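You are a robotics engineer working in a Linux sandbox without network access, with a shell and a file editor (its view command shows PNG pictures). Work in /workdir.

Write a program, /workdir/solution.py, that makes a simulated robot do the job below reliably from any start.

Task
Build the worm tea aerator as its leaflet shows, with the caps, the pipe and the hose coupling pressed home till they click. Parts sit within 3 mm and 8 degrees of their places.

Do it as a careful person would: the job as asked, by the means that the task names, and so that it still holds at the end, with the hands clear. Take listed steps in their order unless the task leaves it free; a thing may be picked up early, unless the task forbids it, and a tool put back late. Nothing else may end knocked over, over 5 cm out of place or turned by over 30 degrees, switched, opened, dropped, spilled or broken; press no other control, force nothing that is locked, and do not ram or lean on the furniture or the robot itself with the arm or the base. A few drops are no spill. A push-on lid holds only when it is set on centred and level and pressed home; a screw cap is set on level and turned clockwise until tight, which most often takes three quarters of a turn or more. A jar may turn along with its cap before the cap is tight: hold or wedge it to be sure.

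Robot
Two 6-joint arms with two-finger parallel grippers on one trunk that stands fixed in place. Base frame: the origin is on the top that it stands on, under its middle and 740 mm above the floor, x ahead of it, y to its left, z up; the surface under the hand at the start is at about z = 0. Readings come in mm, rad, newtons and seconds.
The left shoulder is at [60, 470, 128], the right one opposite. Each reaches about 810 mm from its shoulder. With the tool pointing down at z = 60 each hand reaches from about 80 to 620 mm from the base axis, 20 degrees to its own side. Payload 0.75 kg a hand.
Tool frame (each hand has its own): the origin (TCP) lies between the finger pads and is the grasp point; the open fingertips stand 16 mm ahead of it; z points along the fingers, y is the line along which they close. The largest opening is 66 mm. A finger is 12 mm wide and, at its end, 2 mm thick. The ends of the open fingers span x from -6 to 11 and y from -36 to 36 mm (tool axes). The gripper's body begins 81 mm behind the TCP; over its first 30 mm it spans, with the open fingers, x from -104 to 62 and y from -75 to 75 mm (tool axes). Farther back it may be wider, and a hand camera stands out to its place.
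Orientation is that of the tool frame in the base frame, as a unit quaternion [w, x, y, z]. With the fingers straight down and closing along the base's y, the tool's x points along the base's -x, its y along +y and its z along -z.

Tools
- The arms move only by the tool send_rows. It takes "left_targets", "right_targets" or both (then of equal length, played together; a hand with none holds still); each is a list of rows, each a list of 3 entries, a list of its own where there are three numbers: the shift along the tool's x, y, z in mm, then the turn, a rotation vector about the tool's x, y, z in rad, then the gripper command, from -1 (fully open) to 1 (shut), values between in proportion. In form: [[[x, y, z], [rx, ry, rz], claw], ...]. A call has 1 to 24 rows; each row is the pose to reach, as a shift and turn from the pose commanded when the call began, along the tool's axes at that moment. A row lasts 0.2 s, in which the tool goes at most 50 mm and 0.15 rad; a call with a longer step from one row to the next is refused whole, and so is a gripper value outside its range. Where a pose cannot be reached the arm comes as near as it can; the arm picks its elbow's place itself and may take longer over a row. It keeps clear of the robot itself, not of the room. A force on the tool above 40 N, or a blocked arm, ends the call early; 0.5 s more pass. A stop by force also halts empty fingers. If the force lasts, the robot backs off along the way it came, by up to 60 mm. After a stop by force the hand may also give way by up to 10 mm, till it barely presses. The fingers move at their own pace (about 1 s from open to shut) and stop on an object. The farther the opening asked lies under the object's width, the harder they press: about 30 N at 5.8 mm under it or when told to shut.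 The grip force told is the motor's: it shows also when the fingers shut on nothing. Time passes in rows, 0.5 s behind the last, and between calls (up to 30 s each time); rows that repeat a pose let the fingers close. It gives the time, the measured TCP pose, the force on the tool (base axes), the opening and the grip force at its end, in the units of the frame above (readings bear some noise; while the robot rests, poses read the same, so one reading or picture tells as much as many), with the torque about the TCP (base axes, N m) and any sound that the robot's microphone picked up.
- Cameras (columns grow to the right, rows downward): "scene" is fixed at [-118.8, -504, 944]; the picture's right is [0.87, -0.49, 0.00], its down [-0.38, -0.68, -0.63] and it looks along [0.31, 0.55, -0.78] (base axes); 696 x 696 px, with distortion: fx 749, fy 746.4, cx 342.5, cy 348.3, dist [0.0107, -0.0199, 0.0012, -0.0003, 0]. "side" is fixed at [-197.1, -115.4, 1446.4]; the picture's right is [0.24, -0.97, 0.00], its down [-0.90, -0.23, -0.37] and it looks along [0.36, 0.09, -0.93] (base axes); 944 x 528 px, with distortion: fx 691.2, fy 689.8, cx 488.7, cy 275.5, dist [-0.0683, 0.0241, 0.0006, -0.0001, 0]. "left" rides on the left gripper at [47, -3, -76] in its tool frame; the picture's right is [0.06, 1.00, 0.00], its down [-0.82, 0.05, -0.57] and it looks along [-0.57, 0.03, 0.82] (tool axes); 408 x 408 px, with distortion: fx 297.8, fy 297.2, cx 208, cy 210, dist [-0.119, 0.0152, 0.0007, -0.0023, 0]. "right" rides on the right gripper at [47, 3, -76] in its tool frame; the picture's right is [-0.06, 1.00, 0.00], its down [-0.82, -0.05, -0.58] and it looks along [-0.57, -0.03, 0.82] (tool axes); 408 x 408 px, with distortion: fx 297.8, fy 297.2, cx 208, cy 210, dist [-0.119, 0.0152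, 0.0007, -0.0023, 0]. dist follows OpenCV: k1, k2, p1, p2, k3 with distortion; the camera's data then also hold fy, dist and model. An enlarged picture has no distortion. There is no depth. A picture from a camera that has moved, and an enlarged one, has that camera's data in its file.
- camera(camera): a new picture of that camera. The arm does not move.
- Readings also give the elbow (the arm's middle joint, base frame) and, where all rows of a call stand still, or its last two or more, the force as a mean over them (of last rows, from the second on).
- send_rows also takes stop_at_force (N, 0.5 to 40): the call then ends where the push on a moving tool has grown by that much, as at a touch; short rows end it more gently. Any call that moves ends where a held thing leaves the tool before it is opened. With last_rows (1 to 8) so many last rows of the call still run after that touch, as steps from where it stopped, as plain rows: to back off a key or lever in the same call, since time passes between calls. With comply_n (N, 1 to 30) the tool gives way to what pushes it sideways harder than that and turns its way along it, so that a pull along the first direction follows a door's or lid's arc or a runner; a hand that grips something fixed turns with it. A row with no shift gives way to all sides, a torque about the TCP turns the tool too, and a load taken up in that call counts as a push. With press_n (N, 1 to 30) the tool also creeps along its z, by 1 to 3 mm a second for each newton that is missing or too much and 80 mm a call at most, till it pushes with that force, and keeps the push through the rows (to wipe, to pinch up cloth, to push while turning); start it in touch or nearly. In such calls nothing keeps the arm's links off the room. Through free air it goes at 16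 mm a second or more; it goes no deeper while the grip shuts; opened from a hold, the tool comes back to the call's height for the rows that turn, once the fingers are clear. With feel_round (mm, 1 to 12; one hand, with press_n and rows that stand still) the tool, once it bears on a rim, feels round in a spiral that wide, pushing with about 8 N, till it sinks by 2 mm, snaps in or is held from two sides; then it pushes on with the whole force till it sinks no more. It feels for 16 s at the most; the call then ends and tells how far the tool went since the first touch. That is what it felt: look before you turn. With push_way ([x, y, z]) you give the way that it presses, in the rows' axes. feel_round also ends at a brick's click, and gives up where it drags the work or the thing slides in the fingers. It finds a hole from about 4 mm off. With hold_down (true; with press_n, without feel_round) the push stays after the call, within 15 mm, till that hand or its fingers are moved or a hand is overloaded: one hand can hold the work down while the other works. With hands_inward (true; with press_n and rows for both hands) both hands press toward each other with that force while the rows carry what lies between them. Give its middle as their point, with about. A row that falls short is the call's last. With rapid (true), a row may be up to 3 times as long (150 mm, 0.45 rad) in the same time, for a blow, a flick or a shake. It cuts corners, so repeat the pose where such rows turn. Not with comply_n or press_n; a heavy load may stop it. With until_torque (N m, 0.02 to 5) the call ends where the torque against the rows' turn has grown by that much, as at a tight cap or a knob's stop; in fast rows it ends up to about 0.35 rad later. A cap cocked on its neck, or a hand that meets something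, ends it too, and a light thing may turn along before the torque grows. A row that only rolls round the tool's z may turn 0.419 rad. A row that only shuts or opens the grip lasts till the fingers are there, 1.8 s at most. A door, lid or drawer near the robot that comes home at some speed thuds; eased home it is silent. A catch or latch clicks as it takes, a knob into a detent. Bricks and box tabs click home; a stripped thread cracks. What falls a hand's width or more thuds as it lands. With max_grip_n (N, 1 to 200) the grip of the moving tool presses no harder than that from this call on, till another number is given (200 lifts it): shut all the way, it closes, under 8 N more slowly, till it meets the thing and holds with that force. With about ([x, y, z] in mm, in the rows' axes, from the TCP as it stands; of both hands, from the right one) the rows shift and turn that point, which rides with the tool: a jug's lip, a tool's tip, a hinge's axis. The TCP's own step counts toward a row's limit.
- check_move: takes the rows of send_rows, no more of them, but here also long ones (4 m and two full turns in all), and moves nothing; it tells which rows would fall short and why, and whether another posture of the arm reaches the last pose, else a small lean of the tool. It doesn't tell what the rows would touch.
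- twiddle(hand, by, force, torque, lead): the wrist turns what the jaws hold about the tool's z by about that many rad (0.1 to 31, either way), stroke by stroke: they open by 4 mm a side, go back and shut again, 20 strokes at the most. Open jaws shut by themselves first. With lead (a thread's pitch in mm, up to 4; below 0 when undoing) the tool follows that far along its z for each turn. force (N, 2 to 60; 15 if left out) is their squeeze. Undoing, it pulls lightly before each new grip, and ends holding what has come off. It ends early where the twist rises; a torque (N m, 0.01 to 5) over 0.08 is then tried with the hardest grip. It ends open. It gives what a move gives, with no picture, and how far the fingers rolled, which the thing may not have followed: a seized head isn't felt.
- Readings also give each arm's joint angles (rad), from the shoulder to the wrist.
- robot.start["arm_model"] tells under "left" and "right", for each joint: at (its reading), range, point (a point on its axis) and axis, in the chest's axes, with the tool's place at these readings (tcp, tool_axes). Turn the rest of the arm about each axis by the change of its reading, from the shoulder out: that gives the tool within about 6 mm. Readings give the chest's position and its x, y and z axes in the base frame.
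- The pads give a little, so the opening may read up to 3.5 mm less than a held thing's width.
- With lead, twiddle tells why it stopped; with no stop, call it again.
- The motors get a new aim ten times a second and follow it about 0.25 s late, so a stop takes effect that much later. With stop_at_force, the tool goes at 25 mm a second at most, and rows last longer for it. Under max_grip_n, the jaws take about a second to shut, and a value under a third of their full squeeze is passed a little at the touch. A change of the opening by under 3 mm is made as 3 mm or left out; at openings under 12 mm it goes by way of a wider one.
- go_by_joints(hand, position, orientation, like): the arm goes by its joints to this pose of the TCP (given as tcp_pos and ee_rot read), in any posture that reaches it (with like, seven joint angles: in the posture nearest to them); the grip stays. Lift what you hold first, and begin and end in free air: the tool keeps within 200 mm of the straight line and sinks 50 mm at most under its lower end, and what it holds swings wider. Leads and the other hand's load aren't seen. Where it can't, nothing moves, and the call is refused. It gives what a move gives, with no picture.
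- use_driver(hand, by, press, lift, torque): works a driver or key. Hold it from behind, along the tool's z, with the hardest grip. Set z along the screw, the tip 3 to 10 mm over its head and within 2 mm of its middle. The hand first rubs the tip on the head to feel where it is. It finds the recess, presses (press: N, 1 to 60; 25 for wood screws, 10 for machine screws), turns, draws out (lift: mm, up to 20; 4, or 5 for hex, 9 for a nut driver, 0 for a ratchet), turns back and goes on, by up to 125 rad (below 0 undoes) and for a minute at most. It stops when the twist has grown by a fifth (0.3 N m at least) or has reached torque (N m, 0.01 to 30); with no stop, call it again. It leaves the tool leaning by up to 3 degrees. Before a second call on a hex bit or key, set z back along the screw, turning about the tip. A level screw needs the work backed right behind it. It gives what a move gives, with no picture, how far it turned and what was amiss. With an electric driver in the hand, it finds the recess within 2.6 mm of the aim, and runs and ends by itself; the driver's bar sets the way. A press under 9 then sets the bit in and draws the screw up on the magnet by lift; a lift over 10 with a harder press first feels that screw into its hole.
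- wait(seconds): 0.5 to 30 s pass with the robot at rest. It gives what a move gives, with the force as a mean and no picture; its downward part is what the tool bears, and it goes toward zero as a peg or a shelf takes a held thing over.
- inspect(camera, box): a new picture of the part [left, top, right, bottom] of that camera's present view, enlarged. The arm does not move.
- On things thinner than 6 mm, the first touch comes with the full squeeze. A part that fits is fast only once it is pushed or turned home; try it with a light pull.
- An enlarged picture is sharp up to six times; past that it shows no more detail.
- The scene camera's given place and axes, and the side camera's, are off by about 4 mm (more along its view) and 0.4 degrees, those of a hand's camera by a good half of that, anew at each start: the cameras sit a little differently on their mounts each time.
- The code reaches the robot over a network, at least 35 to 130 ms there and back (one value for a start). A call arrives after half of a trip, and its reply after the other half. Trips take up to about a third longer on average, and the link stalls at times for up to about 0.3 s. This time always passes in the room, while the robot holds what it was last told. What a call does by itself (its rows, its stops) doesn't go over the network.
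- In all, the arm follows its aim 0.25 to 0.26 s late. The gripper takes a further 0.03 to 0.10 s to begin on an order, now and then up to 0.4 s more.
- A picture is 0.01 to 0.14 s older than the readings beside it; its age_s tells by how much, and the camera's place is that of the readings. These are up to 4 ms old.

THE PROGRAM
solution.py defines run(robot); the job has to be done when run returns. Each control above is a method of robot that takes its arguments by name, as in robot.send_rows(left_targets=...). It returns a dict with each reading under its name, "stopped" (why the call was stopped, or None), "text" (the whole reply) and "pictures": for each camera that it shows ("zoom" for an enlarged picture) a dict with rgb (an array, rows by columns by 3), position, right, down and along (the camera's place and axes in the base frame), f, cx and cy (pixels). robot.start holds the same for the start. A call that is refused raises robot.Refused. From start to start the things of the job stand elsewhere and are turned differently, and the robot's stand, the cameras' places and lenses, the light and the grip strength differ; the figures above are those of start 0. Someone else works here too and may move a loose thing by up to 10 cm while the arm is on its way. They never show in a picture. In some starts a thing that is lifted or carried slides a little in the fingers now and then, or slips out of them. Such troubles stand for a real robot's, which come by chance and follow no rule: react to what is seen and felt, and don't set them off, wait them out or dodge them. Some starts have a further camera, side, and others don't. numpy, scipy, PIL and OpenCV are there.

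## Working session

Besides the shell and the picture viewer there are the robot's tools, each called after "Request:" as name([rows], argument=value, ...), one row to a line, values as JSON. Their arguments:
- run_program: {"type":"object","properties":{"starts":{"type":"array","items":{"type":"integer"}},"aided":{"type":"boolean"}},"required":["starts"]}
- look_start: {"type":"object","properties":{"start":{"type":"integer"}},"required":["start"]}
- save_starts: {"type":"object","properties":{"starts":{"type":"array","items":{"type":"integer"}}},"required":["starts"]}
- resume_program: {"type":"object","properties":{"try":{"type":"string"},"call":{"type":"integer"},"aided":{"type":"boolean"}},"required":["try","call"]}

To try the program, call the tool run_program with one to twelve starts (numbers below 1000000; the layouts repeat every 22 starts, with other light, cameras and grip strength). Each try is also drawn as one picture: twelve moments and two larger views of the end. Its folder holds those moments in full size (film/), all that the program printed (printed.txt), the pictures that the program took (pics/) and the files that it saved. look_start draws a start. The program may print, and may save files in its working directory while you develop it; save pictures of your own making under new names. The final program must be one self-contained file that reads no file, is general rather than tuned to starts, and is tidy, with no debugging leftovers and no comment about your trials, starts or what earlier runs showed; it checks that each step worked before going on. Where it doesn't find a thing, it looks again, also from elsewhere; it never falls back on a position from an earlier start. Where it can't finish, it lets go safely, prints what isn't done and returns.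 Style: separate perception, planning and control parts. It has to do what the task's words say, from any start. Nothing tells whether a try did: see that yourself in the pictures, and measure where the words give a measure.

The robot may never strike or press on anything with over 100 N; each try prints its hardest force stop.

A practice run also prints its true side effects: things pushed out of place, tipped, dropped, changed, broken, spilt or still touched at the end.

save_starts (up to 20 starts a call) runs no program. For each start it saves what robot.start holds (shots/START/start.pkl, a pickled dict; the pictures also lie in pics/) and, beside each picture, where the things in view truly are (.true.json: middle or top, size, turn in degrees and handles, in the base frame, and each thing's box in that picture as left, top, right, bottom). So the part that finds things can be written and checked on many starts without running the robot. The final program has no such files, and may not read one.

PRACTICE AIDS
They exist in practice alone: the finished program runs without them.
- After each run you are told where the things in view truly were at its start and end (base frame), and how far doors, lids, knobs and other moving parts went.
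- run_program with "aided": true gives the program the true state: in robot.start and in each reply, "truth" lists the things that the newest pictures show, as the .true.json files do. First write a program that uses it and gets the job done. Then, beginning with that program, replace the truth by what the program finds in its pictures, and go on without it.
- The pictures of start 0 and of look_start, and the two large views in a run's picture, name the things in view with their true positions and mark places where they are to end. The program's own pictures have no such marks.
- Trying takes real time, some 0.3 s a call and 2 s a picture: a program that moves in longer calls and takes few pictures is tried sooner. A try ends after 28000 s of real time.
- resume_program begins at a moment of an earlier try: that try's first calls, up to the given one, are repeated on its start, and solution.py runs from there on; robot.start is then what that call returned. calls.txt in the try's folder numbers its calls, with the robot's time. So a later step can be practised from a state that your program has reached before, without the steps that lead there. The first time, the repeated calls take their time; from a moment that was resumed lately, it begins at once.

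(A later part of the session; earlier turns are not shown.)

View /workdir/tmp/m.png

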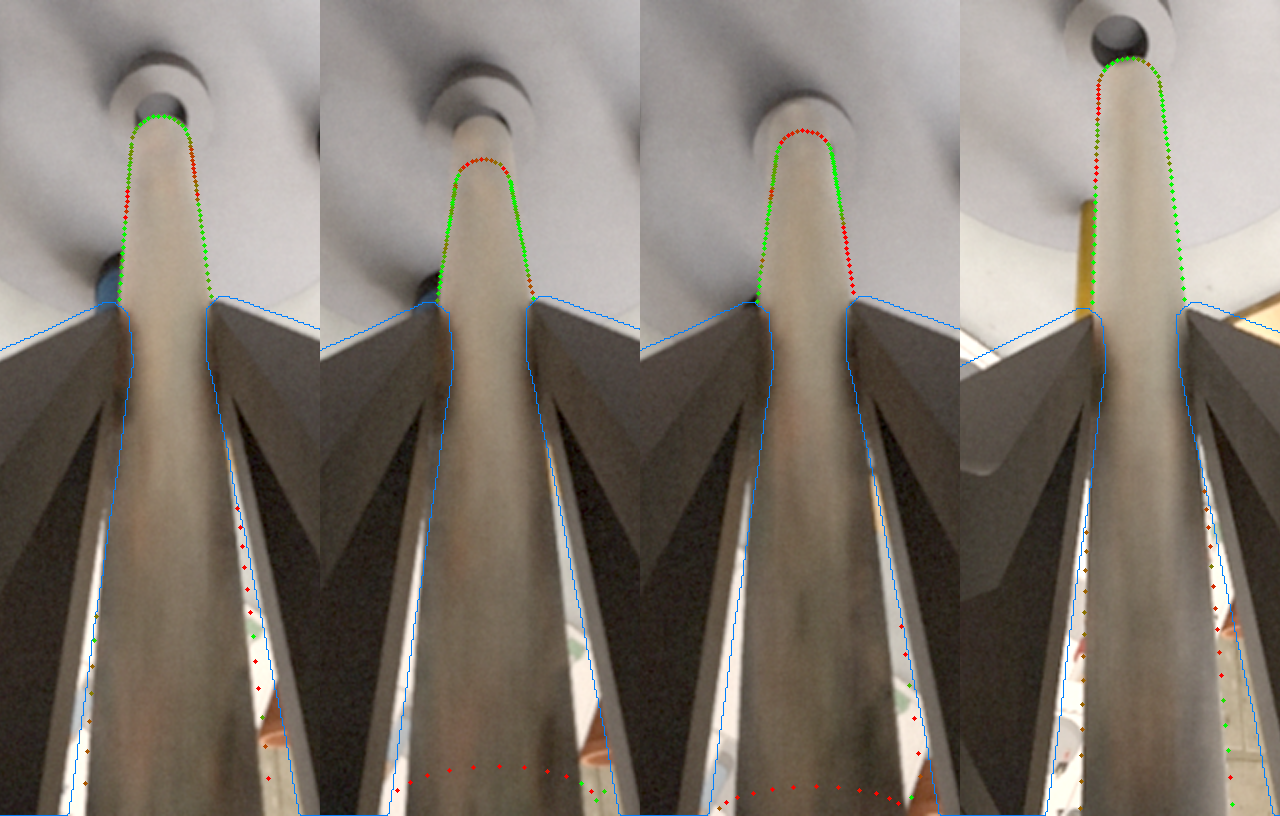

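```bash
cd /workdir && ls && wc -l src/*.py
```

```text
bask.py
bask2.py
bias1.py
body.py
build.py
cal1.py
cal2.py
cal3.py
cal4.py
capfit.py
det.py
dv.py
fing.py
lg.py
meas.py
mont.py
pics
plan1.py
plot.py
prof.py
prof2.py
prof3.py
runs
self1.py
self2.py
self3.py
self4.py
shots
solution.py
src
srv.py
srv2.py
srv3.py
srv4.py
srv5.py
srv6.py
st.py
start0
tmp
tr.sh
trace.txt
   163 src/a_geometry.py
   212 src/b_shapes.py
   166 src/c_fit.py
    89 src/d_parts.py
    24 src/devtrace.py
   100 src/e_gripper.py
   270 src/f_arm.py
    98 src/g_calibrate.py
    78 src/h_route.py
   161 src/i_furniture.py
   128 src/j_spot.py
   251 src/k_scene.py
   281 src/l_grasp.py
   278 src/m_hand.py
   235 src/n_job.py
  2534 total
```

```bash
cd /workdir && cat src/a_geometry.py src/b_shapes.py src/c_fit.py
```

```text
import copy
import itertools
import math

import cv2
import numpy as np
from scipy.spatial.transform import Rotation

# ======================================================================================
# Geometry: millimetres and radians; a pose is a 4 x 4 matrix
# ======================================================================================

EX, EY, UP = np.eye(3)
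DEG = math.pi / 180
norm = np.linalg.norm


def unit(v):
    v = np.asarray(v, float)
    return v / np.maximum(norm(v, axis=-1, keepdims=True), 1e-12)


def turn(vector):
    """Rotation matrix of a rotation vector."""
    return cv2.Rodrigues(np.asarray(vector, float))[0]


def turn_vector(matrix):
    return Rotation.from_matrix(matrix[:3, :3]).as_rotvec()


def pose(rotation=None, place=(0, 0, 0)):
    result = np.eye(4)
    if rotation is not None:
        result[:3, :3] = rotation
    result[:3, 3] = place
    return result


def inverse(frame):
    return pose(frame[:3, :3].T, -frame[:3, :3].T @ frame[:3, 3])


def carry(frame, points):
    return np.asarray(points, float) @ frame[:3, :3].T + frame[:3, 3]


def shifted(frame, shift):
    return pose(frame[:3, :3], frame[:3, 3] + shift)


def nudged(frame, step):
    """The frame shifted by step[:3] and turned about its origin by step[3:], in outer axes."""
    return pose(turn(step[3:]) @ frame[:3, :3], frame[:3, 3] + step[:3])


def difference(frame, start):
    """The step that nudges start into frame."""
    return np.r_[frame[:3, 3] - start[:3, 3], turn_vector(frame[:3, :3] @ start[:3, :3].T)]


def swing(a, b):
    """Shortest rotation that takes the direction a to the direction b."""
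    axis = np.cross(a, b)
    if norm(axis) < 1e-9:
        axis = np.cross(a, EX if abs(a[0]) < 0.9 else EY)
    return turn(unit(axis) * angle_between(a, b))


def angle_between(a, b):
    return math.atan2(norm(np.cross(a, b)), np.dot(a, b))


def axis_pose(place, axis=UP):
    return pose(swing(UP, unit(axis)), place)


def framed(place, axis, toward):
    """Pose with z along the axis and x as near to `toward` as may be."""
    side = unit(np.cross(axis, toward))
    return pose(np.c_[np.cross(side, axis), side, axis], place)


def level(heading):
    return np.array([math.cos(heading), math.sin(heading), 0.0])


def wrap(angle):
    return (angle + math.pi) % (2 * math.pi) - math.pi


def tool_axes(heading, lean):
    """Tool pointing down, then leaning its fingers out along the heading (camera side low)."""
    return turn(UP * heading) @ turn(-EY * lean) @ np.diag([-1.0, 1.0, -1.0])


class Kinematics:
    """One arm: waist, shoulder, elbow and a three-axis wrist. Angles have the same sense for both arms."""

    def __init__(self, model, chest):
        used = [0, 1, 3, 4, 5, 6]
        point, axis = np.array(model['point']), np.array(model['axis'])
        tcp, at = np.array(model['tcp']), np.array(model['at'])
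        self.sense = np.ones(6)
        self.sense[0] = np.sign(axis[0][2])
        self.sense[3] = np.sign(axis[4] @ (point[5] - point[3]))
        self.sense[5] = np.sign(axis[6] @ (tcp - point[5]))
        self.limits = np.sort(np.array(model['range'])[used] * self.sense[:, None], axis=1)
        self.shoulder = point[1] + chest
        upper = point[3] - point[1]
        self.upper, self.fore, self.hand = norm(upper), norm(point[5] - point[3]), norm(tcp - point[5])
        self.bend = math.atan2(upper @ level(at[0] * self.sense[0]), upper[2]) - at[1]
        self.used = used

    def from_readings(self, angles):
        return np.array(angles)[self.used] * self.sense

    def chain(self, q):
        """Tool pose, and a point and the axis of each joint."""
        waist = turn(UP * q[0])
        side = waist[:, 1]
        elbow = self.shoulder + waist @ [math.sin(q[1] + self.bend), 0, math.cos(q[1] + self.bend)] * self.upper
        fore = waist @ turn(EY * (q[1] + q[2] - math.pi / 2))
        wrist = elbow + fore[:, 0] * self.fore
        hand = fore @ turn(EX * q[3]) @ turn(EY * q[4])
        rolled = hand @ turn(EX * q[5])
        tool = pose(np.c_[-rolled[:, 2], rolled[:, 1], rolled[:, 0]], wrist + hand[:, 0] * self.hand)
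        points = np.array([self.shoulder, self.shoulder, elbow, wrist, wrist, wrist])
        return tool, points, np.array([UP, side, side, fore[:, 0], hand[:, 1], hand[:, 0]])

    def tool(self, q):
        return self.chain(q)[0]

    def shoulder_and_elbow(self, reach):
        """Elbow-up angles that put the wrist at `reach` from the shoulder."""
        span = norm(reach)
        inner = math.acos((self.upper ** 2 + self.fore ** 2 - span ** 2) / (2 * self.upper * self.fore))
        lift = math.acos((self.upper ** 2 + span ** 2 - self.fore ** 2) / (2 * self.upper * span))
        return math.acos(reach[2] / span) - lift - self.bend, math.pi - inner + self.bend

    def posture(self, tool, margin=0.06, spare=8.0, bent=0.25):
        """Joint angles for a tool pose, clear of the joints' ends, full stretch and a straight wrist; or None."""
        reach = tool[:3, 3] - tool[:3, 2] * self.hand - self.shoulder
        if not 60 < norm(reach) < self.upper + self.fore - spare:
            return None
        waist = math.atan2(reach[1], reach[0])
        shoulder, elbow = self.shoulder_and_elbow(reach)
        fore = turn(UP * waist) @ turn(EY * (shoulder + elbow - math.pi / 2))
        m = fore.T @ np.c_[tool[:3, 2], tool[:3, 1], -tool[:3, 0]]
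        pitch = math.acos(min(1.0, max(-1.0, m[0, 0])))
        q = np.array([waist, shoulder, elbow, math.atan2(m[1, 0], -m[2, 0]), pitch, math.atan2(m[0, 1], m[0, 2])])
        inside = np.all(q > self.limits[:, 0] + margin) and np.all(q < self.limits[:, 1] - margin)
        return q if inside and pitch > bent else None

    def raised(self, q, height):
        """The posture with the wrist higher up; the tool keeps its axes as far as the joints allow."""
        tool, points, _ = self.chain(q)
        reach = points[3] + UP * height - self.shoulder
        reach *= min(1.0, (self.upper + self.fore - 15) / norm(reach))
        same = self.posture(shifted(tool, self.shoulder + reach - points[3]))
        if same is not None and np.abs(same - q)[3:].max() < 1.0:
            return same
        return np.r_[q[0], self.shoulder_and_elbow(reach), q[3:]]
from a_geometry import *  # DEV


def ramp(value, zero, one):
    return np.clip((value - zero) / (one - zero), 0, 1)


# Materials by log(red / green), log(blue / green) and brightness.
PAINTS = {
    'blue': lambda a, b, v: ramp(b - a, 0.2, 0.42) * ramp(a, 0, -0.15),
    'green': lambda a, b, v: ramp(a, -0.1, -0.25) * ramp(b, -0.05, -0.17),
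    'orange': lambda a, b, v: ramp(a + 0.08 * b, 0.27, 0.37) * ramp(b + 0.55 * a, 0.05, -0.05),
    'red': lambda a, b, v: ramp(a, 0.3, 0.5) * ramp(b + 0.6 * a, -0.08, 0.08),
    'brass': lambda a, b, v: ramp(b + 1.2 * a, -0.15, -0.35) * ramp(a, 0.02, 0.1) * ramp(a + 0.1 * b, 0.6, 0.45),
    'black': lambda a, b, v: ramp(v, 105, 75) * ramp(np.hypot(a - 0.08, b + 0.05), 0.45, 0.25),
    'grey': lambda a, b, v: ramp(np.hypot(a, b), 0.3, 0.15) * ramp(v, 30, 50),
    'white': lambda a, b, v: ramp(np.hypot(a, b), 0.45, 0.28) * ramp(v, 50, 75),
    'steel': lambda a, b, v: ramp(np.hypot(a - 0.12, (b + 0.2) * 0.6), 0.42, 0.3),
    'wood': lambda a, b, v: ramp(np.hypot(a - 0.23, (b + 0.38) * 0.6), 0.2, 0.12) * ramp(v, 45, 70),
}


def usual_grey(rgb):
    """The colour that most greyish pixels have: the bench top's, as this camera renders it."""
    pixels = rgb[::4, ::4].reshape(-1, 3).astype(float)
    grey = pixels[(np.ptp(np.log(pixels + 4), axis=1) < 0.3) & (pixels.max(1) > 70)]
    return np.median(grey, axis=0) if len(grey) > 50 else np.array([138.0, 132.0, 121.0])


class View:
    """One picture, balanced on the bench's grey, with its lens; `frame` is the camera's pose (right, down, along)."""

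    def __init__(self, picture, bench_colour=None):
        self.rgb = np.asarray(picture['rgb'])
        self.height, self.width = self.rgb.shape[:2]
        self.focal = np.array([picture['f'], picture.get('fy') or picture['f']], float)
        self.centre = np.array([picture['cx'], picture['cy']], float)
        dist = picture.get('dist')
        self.dist = np.zeros(5) if dist is None else np.array(dist, float)
        u, _, vt = np.linalg.svd(np.c_[picture['right'], picture['down'], picture['along']])
        self.told = pose(u @ vt, picture['position'])
        self.frame = self.told
        self.bench_colour = usual_grey(self.rgb) if bench_colour is None else bench_colour
        self.covered = np.zeros((self.height, self.width), np.float32)
        self.develop()

    def develop(self):
        self.tone = cv2.GaussianBlur((self.rgb * (135 / self.bench_colour)).astype(np.float32), (0, 0), 0.8)
        self.paints, self.smoothings = {}, {}

    @property
    def eye(self):
        return self.frame[:3, 3]

    def reduced(self, factor):
        """The same view with fewer pixels."""
        if factor > 0.8:
            return self
        small = copy.copy(self)
        small.width, small.height = int(self.width * factor), int(self.height * factor)
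        small.rgb, small.covered = (cv2.resize(image, (small.width, small.height), interpolation=cv2.INTER_AREA)
                                    for image in (self.rgb, self.covered))
        factor = np.array([small.width / self.width, small.height / self.height])
        small.focal, small.centre = self.focal * factor, (self.centre + 0.5) * factor - 0.5
        small.develop()
        return small

    def smoothed(self, grain):
        """The same view without patterns finer than `grain` pixels."""
        size = int(grain / 2) * 2 + 1
        if size not in self.smoothings:
            smooth = self.smoothings[size] = copy.copy(self)
            smooth.rgb = cv2.medianBlur(np.ascontiguousarray(self.rgb), size) if size > 1 else self.rgb
            smooth.develop()
        self.smoothings[size].frame, self.smoothings[size].covered = self.frame, self.covered
        return self.smoothings[size]

    def local(self, points):
        return (np.asarray(points, float) - self.eye) @ self.frame[:3, :3]

    def pixels(self, points):
        local = self.local(points)
        flat = np.clip(local[..., :2] / np.maximum(local[..., 2:], 1.0), -1.2, 1.2)
        x, y = flat[..., 0], flat[..., 1]
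        k1, k2, p1, p2, k3 = self.dist
        r2 = x * x + y * y
        gain = 1 + r2 * (k1 + r2 * (k2 + r2 * k3))
        bent = np.stack([x * gain + 2 * p1 * x * y + p2 * (r2 + 2 * x * x),
                         y * gain + p1 * (r2 + 2 * y * y) + 2 * p2 * x * y], -1)
        return bent * self.focal + self.centre

    def rays(self, pixels):
        flat = (np.asarray(pixels, float).reshape(-1, 1, 2) - self.centre) / self.focal
        flat = cv2.undistortPoints(flat, np.eye(3), self.dist).reshape(-1, 2)
        return unit(np.c_[flat, np.ones(len(flat))]) @ self.frame[:3, :3].T

    def at_height(self, pixels, z):
        rays = self.rays(pixels)
        return self.eye + rays * ((z - self.eye[2]) / np.minimum(rays[:, 2:], -1e-3))

    def shows(self, points, border=2.0):
        px = self.pixels(points)
        return ((self.local(points)[..., 2] > 10) & (px[..., 0] > border) & (px[..., 1] > border)
                & (px[..., 0] < self.width - 1 - border) & (px[..., 1] < self.height - 1 - border))

    def paint(self, name):
        """How much each pixel looks like a material, from 0 to 1."""
        if name in ('mesh', 'rubber') and name not in self.paints:
            self.paints[name] = getattr(self, name)()
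        if name not in self.paints:
            logs = np.log(self.tone + 4)
            warm, cool = logs[..., 0] - logs[..., 1], logs[..., 2] - logs[..., 1]
            self.paints[name] = PAINTS[name](warm, cool, self.tone.max(2)).astype(np.float32)
        return self.paints[name]

    def rubber(self):
        """How much each pixel looks like a small black thing, and not like a shadow."""
        light = self.tone.max(2)
        size = int(45 * self.focal[0] / max(self.eye[2], 60.0)) | 1
        around = np.where(self.covered > 0.3, np.float32(100), light)
        around = cv2.morphologyEx(around, cv2.MORPH_CLOSE, np.ones((size, size), np.uint8))
        return self.paint('black') * ramp(light / (around + 1), 0.85, 0.68).astype(np.float32)

    def mesh(self):
        """How much each pixel looks like fine, colourless wire mesh."""
        grey = np.log(self.rgb.astype(np.float32).mean(2) + 15)
        detail = np.abs(cv2.GaussianBlur(grey, (0, 0), 0.6) - cv2.GaussianBlur(grey, (0, 0), 1.6))
        detail = cv2.medianBlur(np.clip(detail * 4000, 0, 255).astype(np.uint8), 11)
        usual = np.percentile(detail[::4, ::4], 20)
        return ramp(detail - usual, 20, 50).astype(np.float32) * ramp(cv2.blur(self.paint('steel'), (9, 9)), 0.4, 0.8)

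    def scale(self, point):
        """Pixels to the millimetre at a point."""
        return self.focal[0] / max(self.local(point)[2], 10.0)


def sample(image, pixels):
    pixels = np.asarray(pixels, np.float32)
    return cv2.remap(image, pixels[..., 0], pixels[..., 1], cv2.INTER_LINEAR, borderMode=cv2.BORDER_REPLICATE)


class Shape:
    """Turned solids with parallel axes: (x, y, paint, profile), the (radius, z) profile going out, up and in."""

    def __init__(self, *solids):
        self.solids = [(x, y, np.array(profile, float)) for x, y, _, profile in solids]
        self.paints = [solid[2] for solid in solids]
        rings, walls, tubes = [], [], []
        for index, (x, y, profile) in enumerate(self.solids):
            ahead = np.roll(profile, -1, 0) - profile
            normals = unit(np.c_[ahead[:, 1], -ahead[:, 0]])
            for i, (r, z) in enumerate(profile):
                before, after = normals[i - 1], normals[i]
                if r > 0:
                    rings.append([x, y, r, z, *before, *after, before[0] * after[1] - before[1] * after[0], index])
                if after[0] > 0.3 and ahead[i, 1] > 1.2:
                    walls.append([x, y, r, z, *(profile[i] + ahead[i]), *after, index])
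            heights = np.unique(profile[:, 1])
            for low, high in zip(heights, heights[1:]):
                spans = [(a, b) for a, b in zip(profile, np.roll(profile, -1, 0))
                         if min(a[1], b[1]) <= low and max(a[1], b[1]) >= high]
                radii = sorted(sorted(np.interp([low, high], *np.array(sorted([a, b], key=lambda p: p[1])).T[::-1]))
                               for a, b in spans)
                tubes += [[x, y, inner[1], outer[0], low, high] for inner, outer in zip(radii[::2], radii[1::2])]
        self.rings, self.walls, self.tubes = np.array(rings), np.array(walls), np.array(tubes)

    def blocks(self, points, eye, slack=0.15):
        """Which points does the shape hide from the eye? Both are given in the shape's frame."""
        x, y, inner, outer, low, high = self.tubes.T
        way = unit(eye - points)
        length = norm(eye - points, axis=1)[:, None]
        climb = np.where(np.abs(way[:, 2:]) < 1e-9, 1e-9, way[:, 2:])
        t0, t1 = (low - points[:, 2:]) / climb, (high - points[:, 2:]) / climb
        start, end = np.maximum(np.minimum(t0, t1), 0), np.minimum(np.maximum(t0, t1), length)
        dx, dy = points[:, :1] - x, points[:, 1:2] - y
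        a = np.maximum(way[:, :1] ** 2 + way[:, 1:2] ** 2, 1e-12)
        middle = -(dx * way[:, :1] + dy * way[:, 1:2]) / a
        miss = dx * dx + dy * dy - middle * middle * a

        def within(radius):
            half = np.sqrt(np.maximum(radius ** 2 - miss, 0) / a)
            return np.maximum(np.minimum(end, middle + half) - np.maximum(start, middle - half), 0)
        return (within(outer - slack) - within(np.where(inner > 0, inner + slack, 0))).sum(1) > 0.4

    def edges(self, eye, spacing):
        """Visible edge points, their tangents and outward normals, whether they border the background, and their solid."""
        counts = np.clip((2 * math.pi * self.rings[:, 2] / spacing).astype(int), 10, 120)
        ring = np.repeat(self.rings, counts, 0)
        angle = np.concatenate([np.arange(n) * 2 * math.pi / n for n in counts])
        radial = np.c_[np.cos(angle), np.sin(angle), np.zeros(len(angle))]
        points = ring[:, [0, 1, 3]] + radial * ring[:, 2:3]
        first, second = radial * ring[:, 4:5] + UP * ring[:, 5:6], radial * ring[:, 6:7] + UP * ring[:, 7:8]
        sight = unit(eye - points)
        facing = np.c_[(first * sight).sum(1), (second * sight).sum(1)]
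        outline = (facing.min(1) < 0) & (ring[:, 8] > 0)
        keep = outline & (facing.max(1) > 0) | (facing.min(1) > 0.05) & (np.abs(ring[:, 8]) > 0.55)
        found = [np.c_[points, np.cross(UP, radial), unit(first + second), outline, ring[:, 9]][keep]]
        for x, y, r0, z0, r1, z1, nr, nz, index in self.walls:
            cosine = (r0 - nz * (eye[2] - z0) / nr) / max(math.hypot(eye[0] - x, eye[1] - y), 1e-6)
            if abs(cosine) < 0.98:
                count = min(max(int((z1 - z0) / spacing), 1), 60)
                share = (np.arange(count)[:, None] + 0.5) / count
                for side in (-1, 1):
                    out = level(math.atan2(eye[1] - y, eye[0] - x) + side * math.acos(cosine))
                    along = out * (r1 - r0) + UP * (z1 - z0)
                    rest = np.r_[unit(along), out * nr + UP * nz, 1, index]
                    found.append(np.c_[np.array([x, y, z0]) + out * r0 + share * along, np.tile(rest, (count, 1))])
        found = np.concatenate(found)
        found = found[~self.blocks(found[:, :3] + found[:, 6:9] * 0.1, eye)]
        beside = found[:, :3] + found[:, 6:9] * 0.4
        outline = (found[:, 9] > 0) & ~self.blocks(beside, 2 * beside - eye)
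        return found[:, :3], found[:, 3:6], found[:, 6:9], outline, found[:, 10].astype(int)
from b_shapes import *  # DEV

NEUTRAL = {'grey', 'white', 'steel'}
MESH_PITCH = 3.6
OUTLINE_BLUR = 0.15                 # pixels by which the lighter background eats into an outline


def without_mesh(view, shape, frame):
    """The view as it suits a fit: the holes of a wire mesh are filled in."""
    return view.smoothed(MESH_PITCH * view.scale(frame[:3, 3])) if shape.paints == ['steel'] else view


class Edges:
    """A shape's edges in a view, each matched to the best colour step across it within `span` pixels."""

    def __init__(self, view, shape, frame, span, others=(), spacing=4.0):
        eye = carry(inverse(frame), view.eye)
        points, tangents, normals, outline, solid = shape.edges(eye, spacing / view.scale(frame[:3, 3]))
        world = carry(frame, points)
        px = view.pixels(world)
        keep = view.shows(world, 3)
        if len(shape.paints) > 1:
            keep &= np.array(shape.paints)[solid] != 'steel'
        if keep.any():
            keep &= sample(view.covered, px[None])[0] < 0.5
        for other, place in others:
            back = inverse(place)
            keep &= ~other.blocks(carry(back, world), carry(back, view.eye), slack=-0.6)
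        self.view, self.count = view, int(keep.sum())
        self.points, self.outline, self.solid, px = points[keep], outline[keep], solid[keep], px[keep]
        if not self.count:
            return
        world = world[keep]
        along = unit(view.pixels(world + 0.1 * tangents[keep] @ frame[:3, :3].T) - px)
        across = np.c_[along[:, 1], -along[:, 0]]
        outward = view.pixels(world + 0.1 * normals[keep] @ frame[:3, :3].T) - px
        self.across = across * np.where((across * outward).sum(1) < 0, -1, 1)[:, None]
        step = max(0.5, span / 12)
        gap = math.ceil(2.5 / step)
        offsets = np.arange(-math.ceil(span / step) - gap, math.ceil(span / step) + gap + 1) * step
        line = px[:, None] + self.across[:, None] * offsets[:, None]
        tone = sum(sample(view.tone, line + along[:, None] * k) for k in (-1.5, 0, 1.5)) / 3
        half = math.ceil(1 / step)
        change = norm(np.roll(tone, -half, 1) - np.roll(tone, half, 1), axis=2)[:, gap:-gap]
        contrast = change / (tone.mean(2)[:, gap:-gap] + 40)
        merit = contrast / (contrast + 0.08)
        self.bare = np.zeros(self.count, bool)
        for name in set(shape.paints):
            rows = np.array([paint == name for paint in shape.paints])[self.solid]
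            if rows.any():
                paint = sample(view.paint(name), line[rows])
                inside, outside = paint[:, :-2 * gap], paint[:, 2 * gap:]
                if name == 'black':
                    light = tone[rows].max(2) + 5
                    outside = outside * ramp(light[:, 2 * gap:] / light[:, :-2 * gap], 1.45, 1.1)
                fits = np.where(self.outline[rows, None], (0.1 + 0.9 * inside) * (1 - 0.85 * outside),
                                0.1 + 0.5 * np.maximum(inside, outside))
                merit[rows] *= 0.15 + 0.6 * inside if name in NEUTRAL else fits
        merit *= sample(view.covered, line)[:, gap:-gap] < 0.5
        offsets = offsets[gap:-gap]
        peak = (change[:, 1:-1] >= change[:, :-2]) & (change[:, 1:-1] > change[:, 2:])
        best = np.argmax(peak * merit[:, 1:-1] * np.exp(-(offsets[1:-1] / span) ** 2), 1) + 1
        row = np.arange(self.count)
        a, b, c = change[row, best - 1], change[row, best], change[row, best + 1]
        self.offset = offsets[best] + step * np.clip(0.5 * (a - c) / np.minimum(a - 2 * b + c, -1e-6), -1, 1)
        self.offset += OUTLINE_BLUR * self.outline
        self.merit = merit[row, best] * peak[row, best - 1]
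        self.found = px + self.across * self.offset[:, None]

    def equations(self, frame, tolerance):
        """Weighted normal equations for a nudge of the frame."""
        view = self.view
        world = carry(frame, self.points)
        miss = ((self.found - view.pixels(world)) * self.across).sum(1)
        local = view.local(world)
        pull = self.across * view.focal / local[:, 2:]
        pull = np.c_[pull, -(pull * local[:, :2]).sum(1) / local[:, 2]] @ view.frame[:3, :3].T
        slopes = np.c_[pull, np.cross(world - frame[:3, 3], pull)]
        weight = self.merit ** 2 / (1 + (miss / tolerance) ** 2) ** 2
        return slopes.T @ (slopes * weight[:, None]), slopes.T @ (miss * weight)

    def support(self, tolerance=1.2):
        return np.minimum(self.merit / 0.35, 1) * np.exp(-(self.offset / tolerance) ** 2)


class Fit:
    """A shape's pose, fitted to its edges in one or more views."""

    def __init__(self, views, shape, frame, spans=(10, 6, 4, 2.5, 2), belief=None, others=()):
        """`belief` is what is known beforehand: a pose and the 6 x 6 weight of a nudge from it."""
        centre, firmness = belief or (frame, np.diag([1 / 30 ** 2] * 3 + [1 / 0.5 ** 2] * 3))
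        views = [without_mesh(view, shape, frame) for view in views]
        self.weight = np.zeros((6, 6))
        for span in spans:
            matches = [Edges(view, shape, frame, span, others) for view in views]
            for tolerance in (span, span / 1.6, span / 2.5):
                parts = [m.equations(frame, tolerance) for m in matches if m.count]
                trust = 4 / span ** 2
                self.weight = trust * sum((p[0] for p in parts), np.zeros((6, 6)))
                pull = trust * sum((p[1] for p in parts), np.zeros(6)) + firmness @ difference(centre, frame)
                frame = nudged(frame, np.linalg.solve(self.weight + firmness, pull))
        self.frame, self.seen_from = frame, views[0].frame
        self.matches = [m for m in (Edges(view, shape, frame, 2.5, others) for view in views) if m.count]
        self.count = sum(m.count for m in self.matches)
        self.support = sum(m.support().sum() for m in self.matches)
        self.score = self.support / (self.count + 3)
        outline = np.concatenate([m.support()[m.outline] for m in self.matches] + [np.zeros(3)])
        self.outline_score = outline.mean()


def alignments(view, shape, frame, reach, others=(), count=4):
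    """Shifts of the frame by up to `reach` mm that lay the shape's edges best on those of the picture."""
    place = frame[:3, 3]
    view = without_mesh(view, shape, frame).reduced(2.0 / view.scale(place))
    slopes = [cv2.Sobel(view.tone, cv2.CV_32F, *order, scale=0.25) / (view.tone.mean(2, keepdims=True) + 40)
              for order in ((1, 0), (0, 1))]
    steps = np.arange(-int(reach * view.scale(place)) - 1, int(reach * view.scale(place)) + 2)
    shifts, found = np.stack(np.meshgrid(steps, steps), -1).reshape(-1, 1, 2), []
    for depth in np.linspace(-reach, reach, 5):
        moved = shifted(frame, unit(place - view.eye) * depth)
        edges = Edges(view, shape, moved, 2, others, spacing=3.0)
        if edges.count < 10:
            continue
        px = view.pixels(carry(moved, edges.points)) + shifts
        contrast = norm(sum(sample(slope, px) * edges.across[:, k, None] for k, slope in enumerate(slopes)), axis=-1)
        total = (contrast / (contrast + 0.1)).mean(1).reshape(len(steps), -1).astype(np.float32)
        for index in np.flatnonzero(total == cv2.dilate(total, np.ones((3, 3), np.uint8))):
            found.append((total.flat[index], shifted(moved, view.frame[:3, :2] @ shifts[index, 0] / view.scale(place))))
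    return [moved for _, moved in sorted(found, key=lambda item: -item[0])[:count]]


def silhouette(view, shape, frame, solids=None):
    """Mask of the pixels that the shape's solids cover, holes included."""
    mask = np.zeros((view.height, view.width), np.uint8)
    angle = np.linspace(0, 2 * math.pi, 24, endpoint=False)
    circle = np.c_[np.cos(angle), np.sin(angle), np.zeros(24)]
    for index, (x, y, profile) in enumerate(shape.solids):
        if solids is None or index in solids:
            rings = carry(frame, np.array([x, y, 0]) + circle * profile[:, None, :1] + UP * profile[:, None, 1:])
            if view.local(rings)[..., 2].min() > 5:
                px = (view.pixels(rings) * 8).round().astype(np.int32)
                for i in range(len(px)):
                    cv2.fillConvexPoly(mask, cv2.convexHull(np.r_[px[i - 1], px[i]]), 1, cv2.LINE_8, 3)
    return mask


def slide(view, shape, frame, reach):
    """Shift the shape across the picture, by up to `reach` pixels, to where its colours match best."""
    total = np.zeros((2 * reach + 1, 2 * reach + 1), np.float32)
    whole = silhouette(view, shape, frame, [i for i, paint in enumerate(shape.paints) if paint not in NEUTRAL])
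    for name in set(shape.paints) - NEUTRAL:
        mask = silhouette(view, shape, frame, [i for i, paint in enumerate(shape.paints) if paint == name])
        rim = cv2.dilate(mask, np.ones((9, 9), np.uint8)) > whole
        if mask.any():
            template = (mask - 0.6 * rim * mask.sum() / max(rim.sum(), 1)).astype(np.float32)
            paint = view.paint(name) * (1 - view.covered)
            total += cv2.matchTemplate(np.pad(paint, reach), template, cv2.TM_CCORR)
    offsets = np.arange(-reach, reach + 1) / reach
    total *= np.exp(-0.3 * (offsets[:, None] ** 2 + offsets ** 2))
    if total.max() <= 0:
        return frame
    row, column = np.unravel_index(np.argmax(total), total.shape)
    middle = view.pixels(frame[:3, 3]) if view.shows(frame[:3, 3]) else np.array([view.width, view.height]) / 2
    before, after = view.rays([middle, middle + [column - reach, row - reach]])
    rotation = swing(before, after)
    return pose(rotation, view.eye - rotation @ view.eye) @ frame
```

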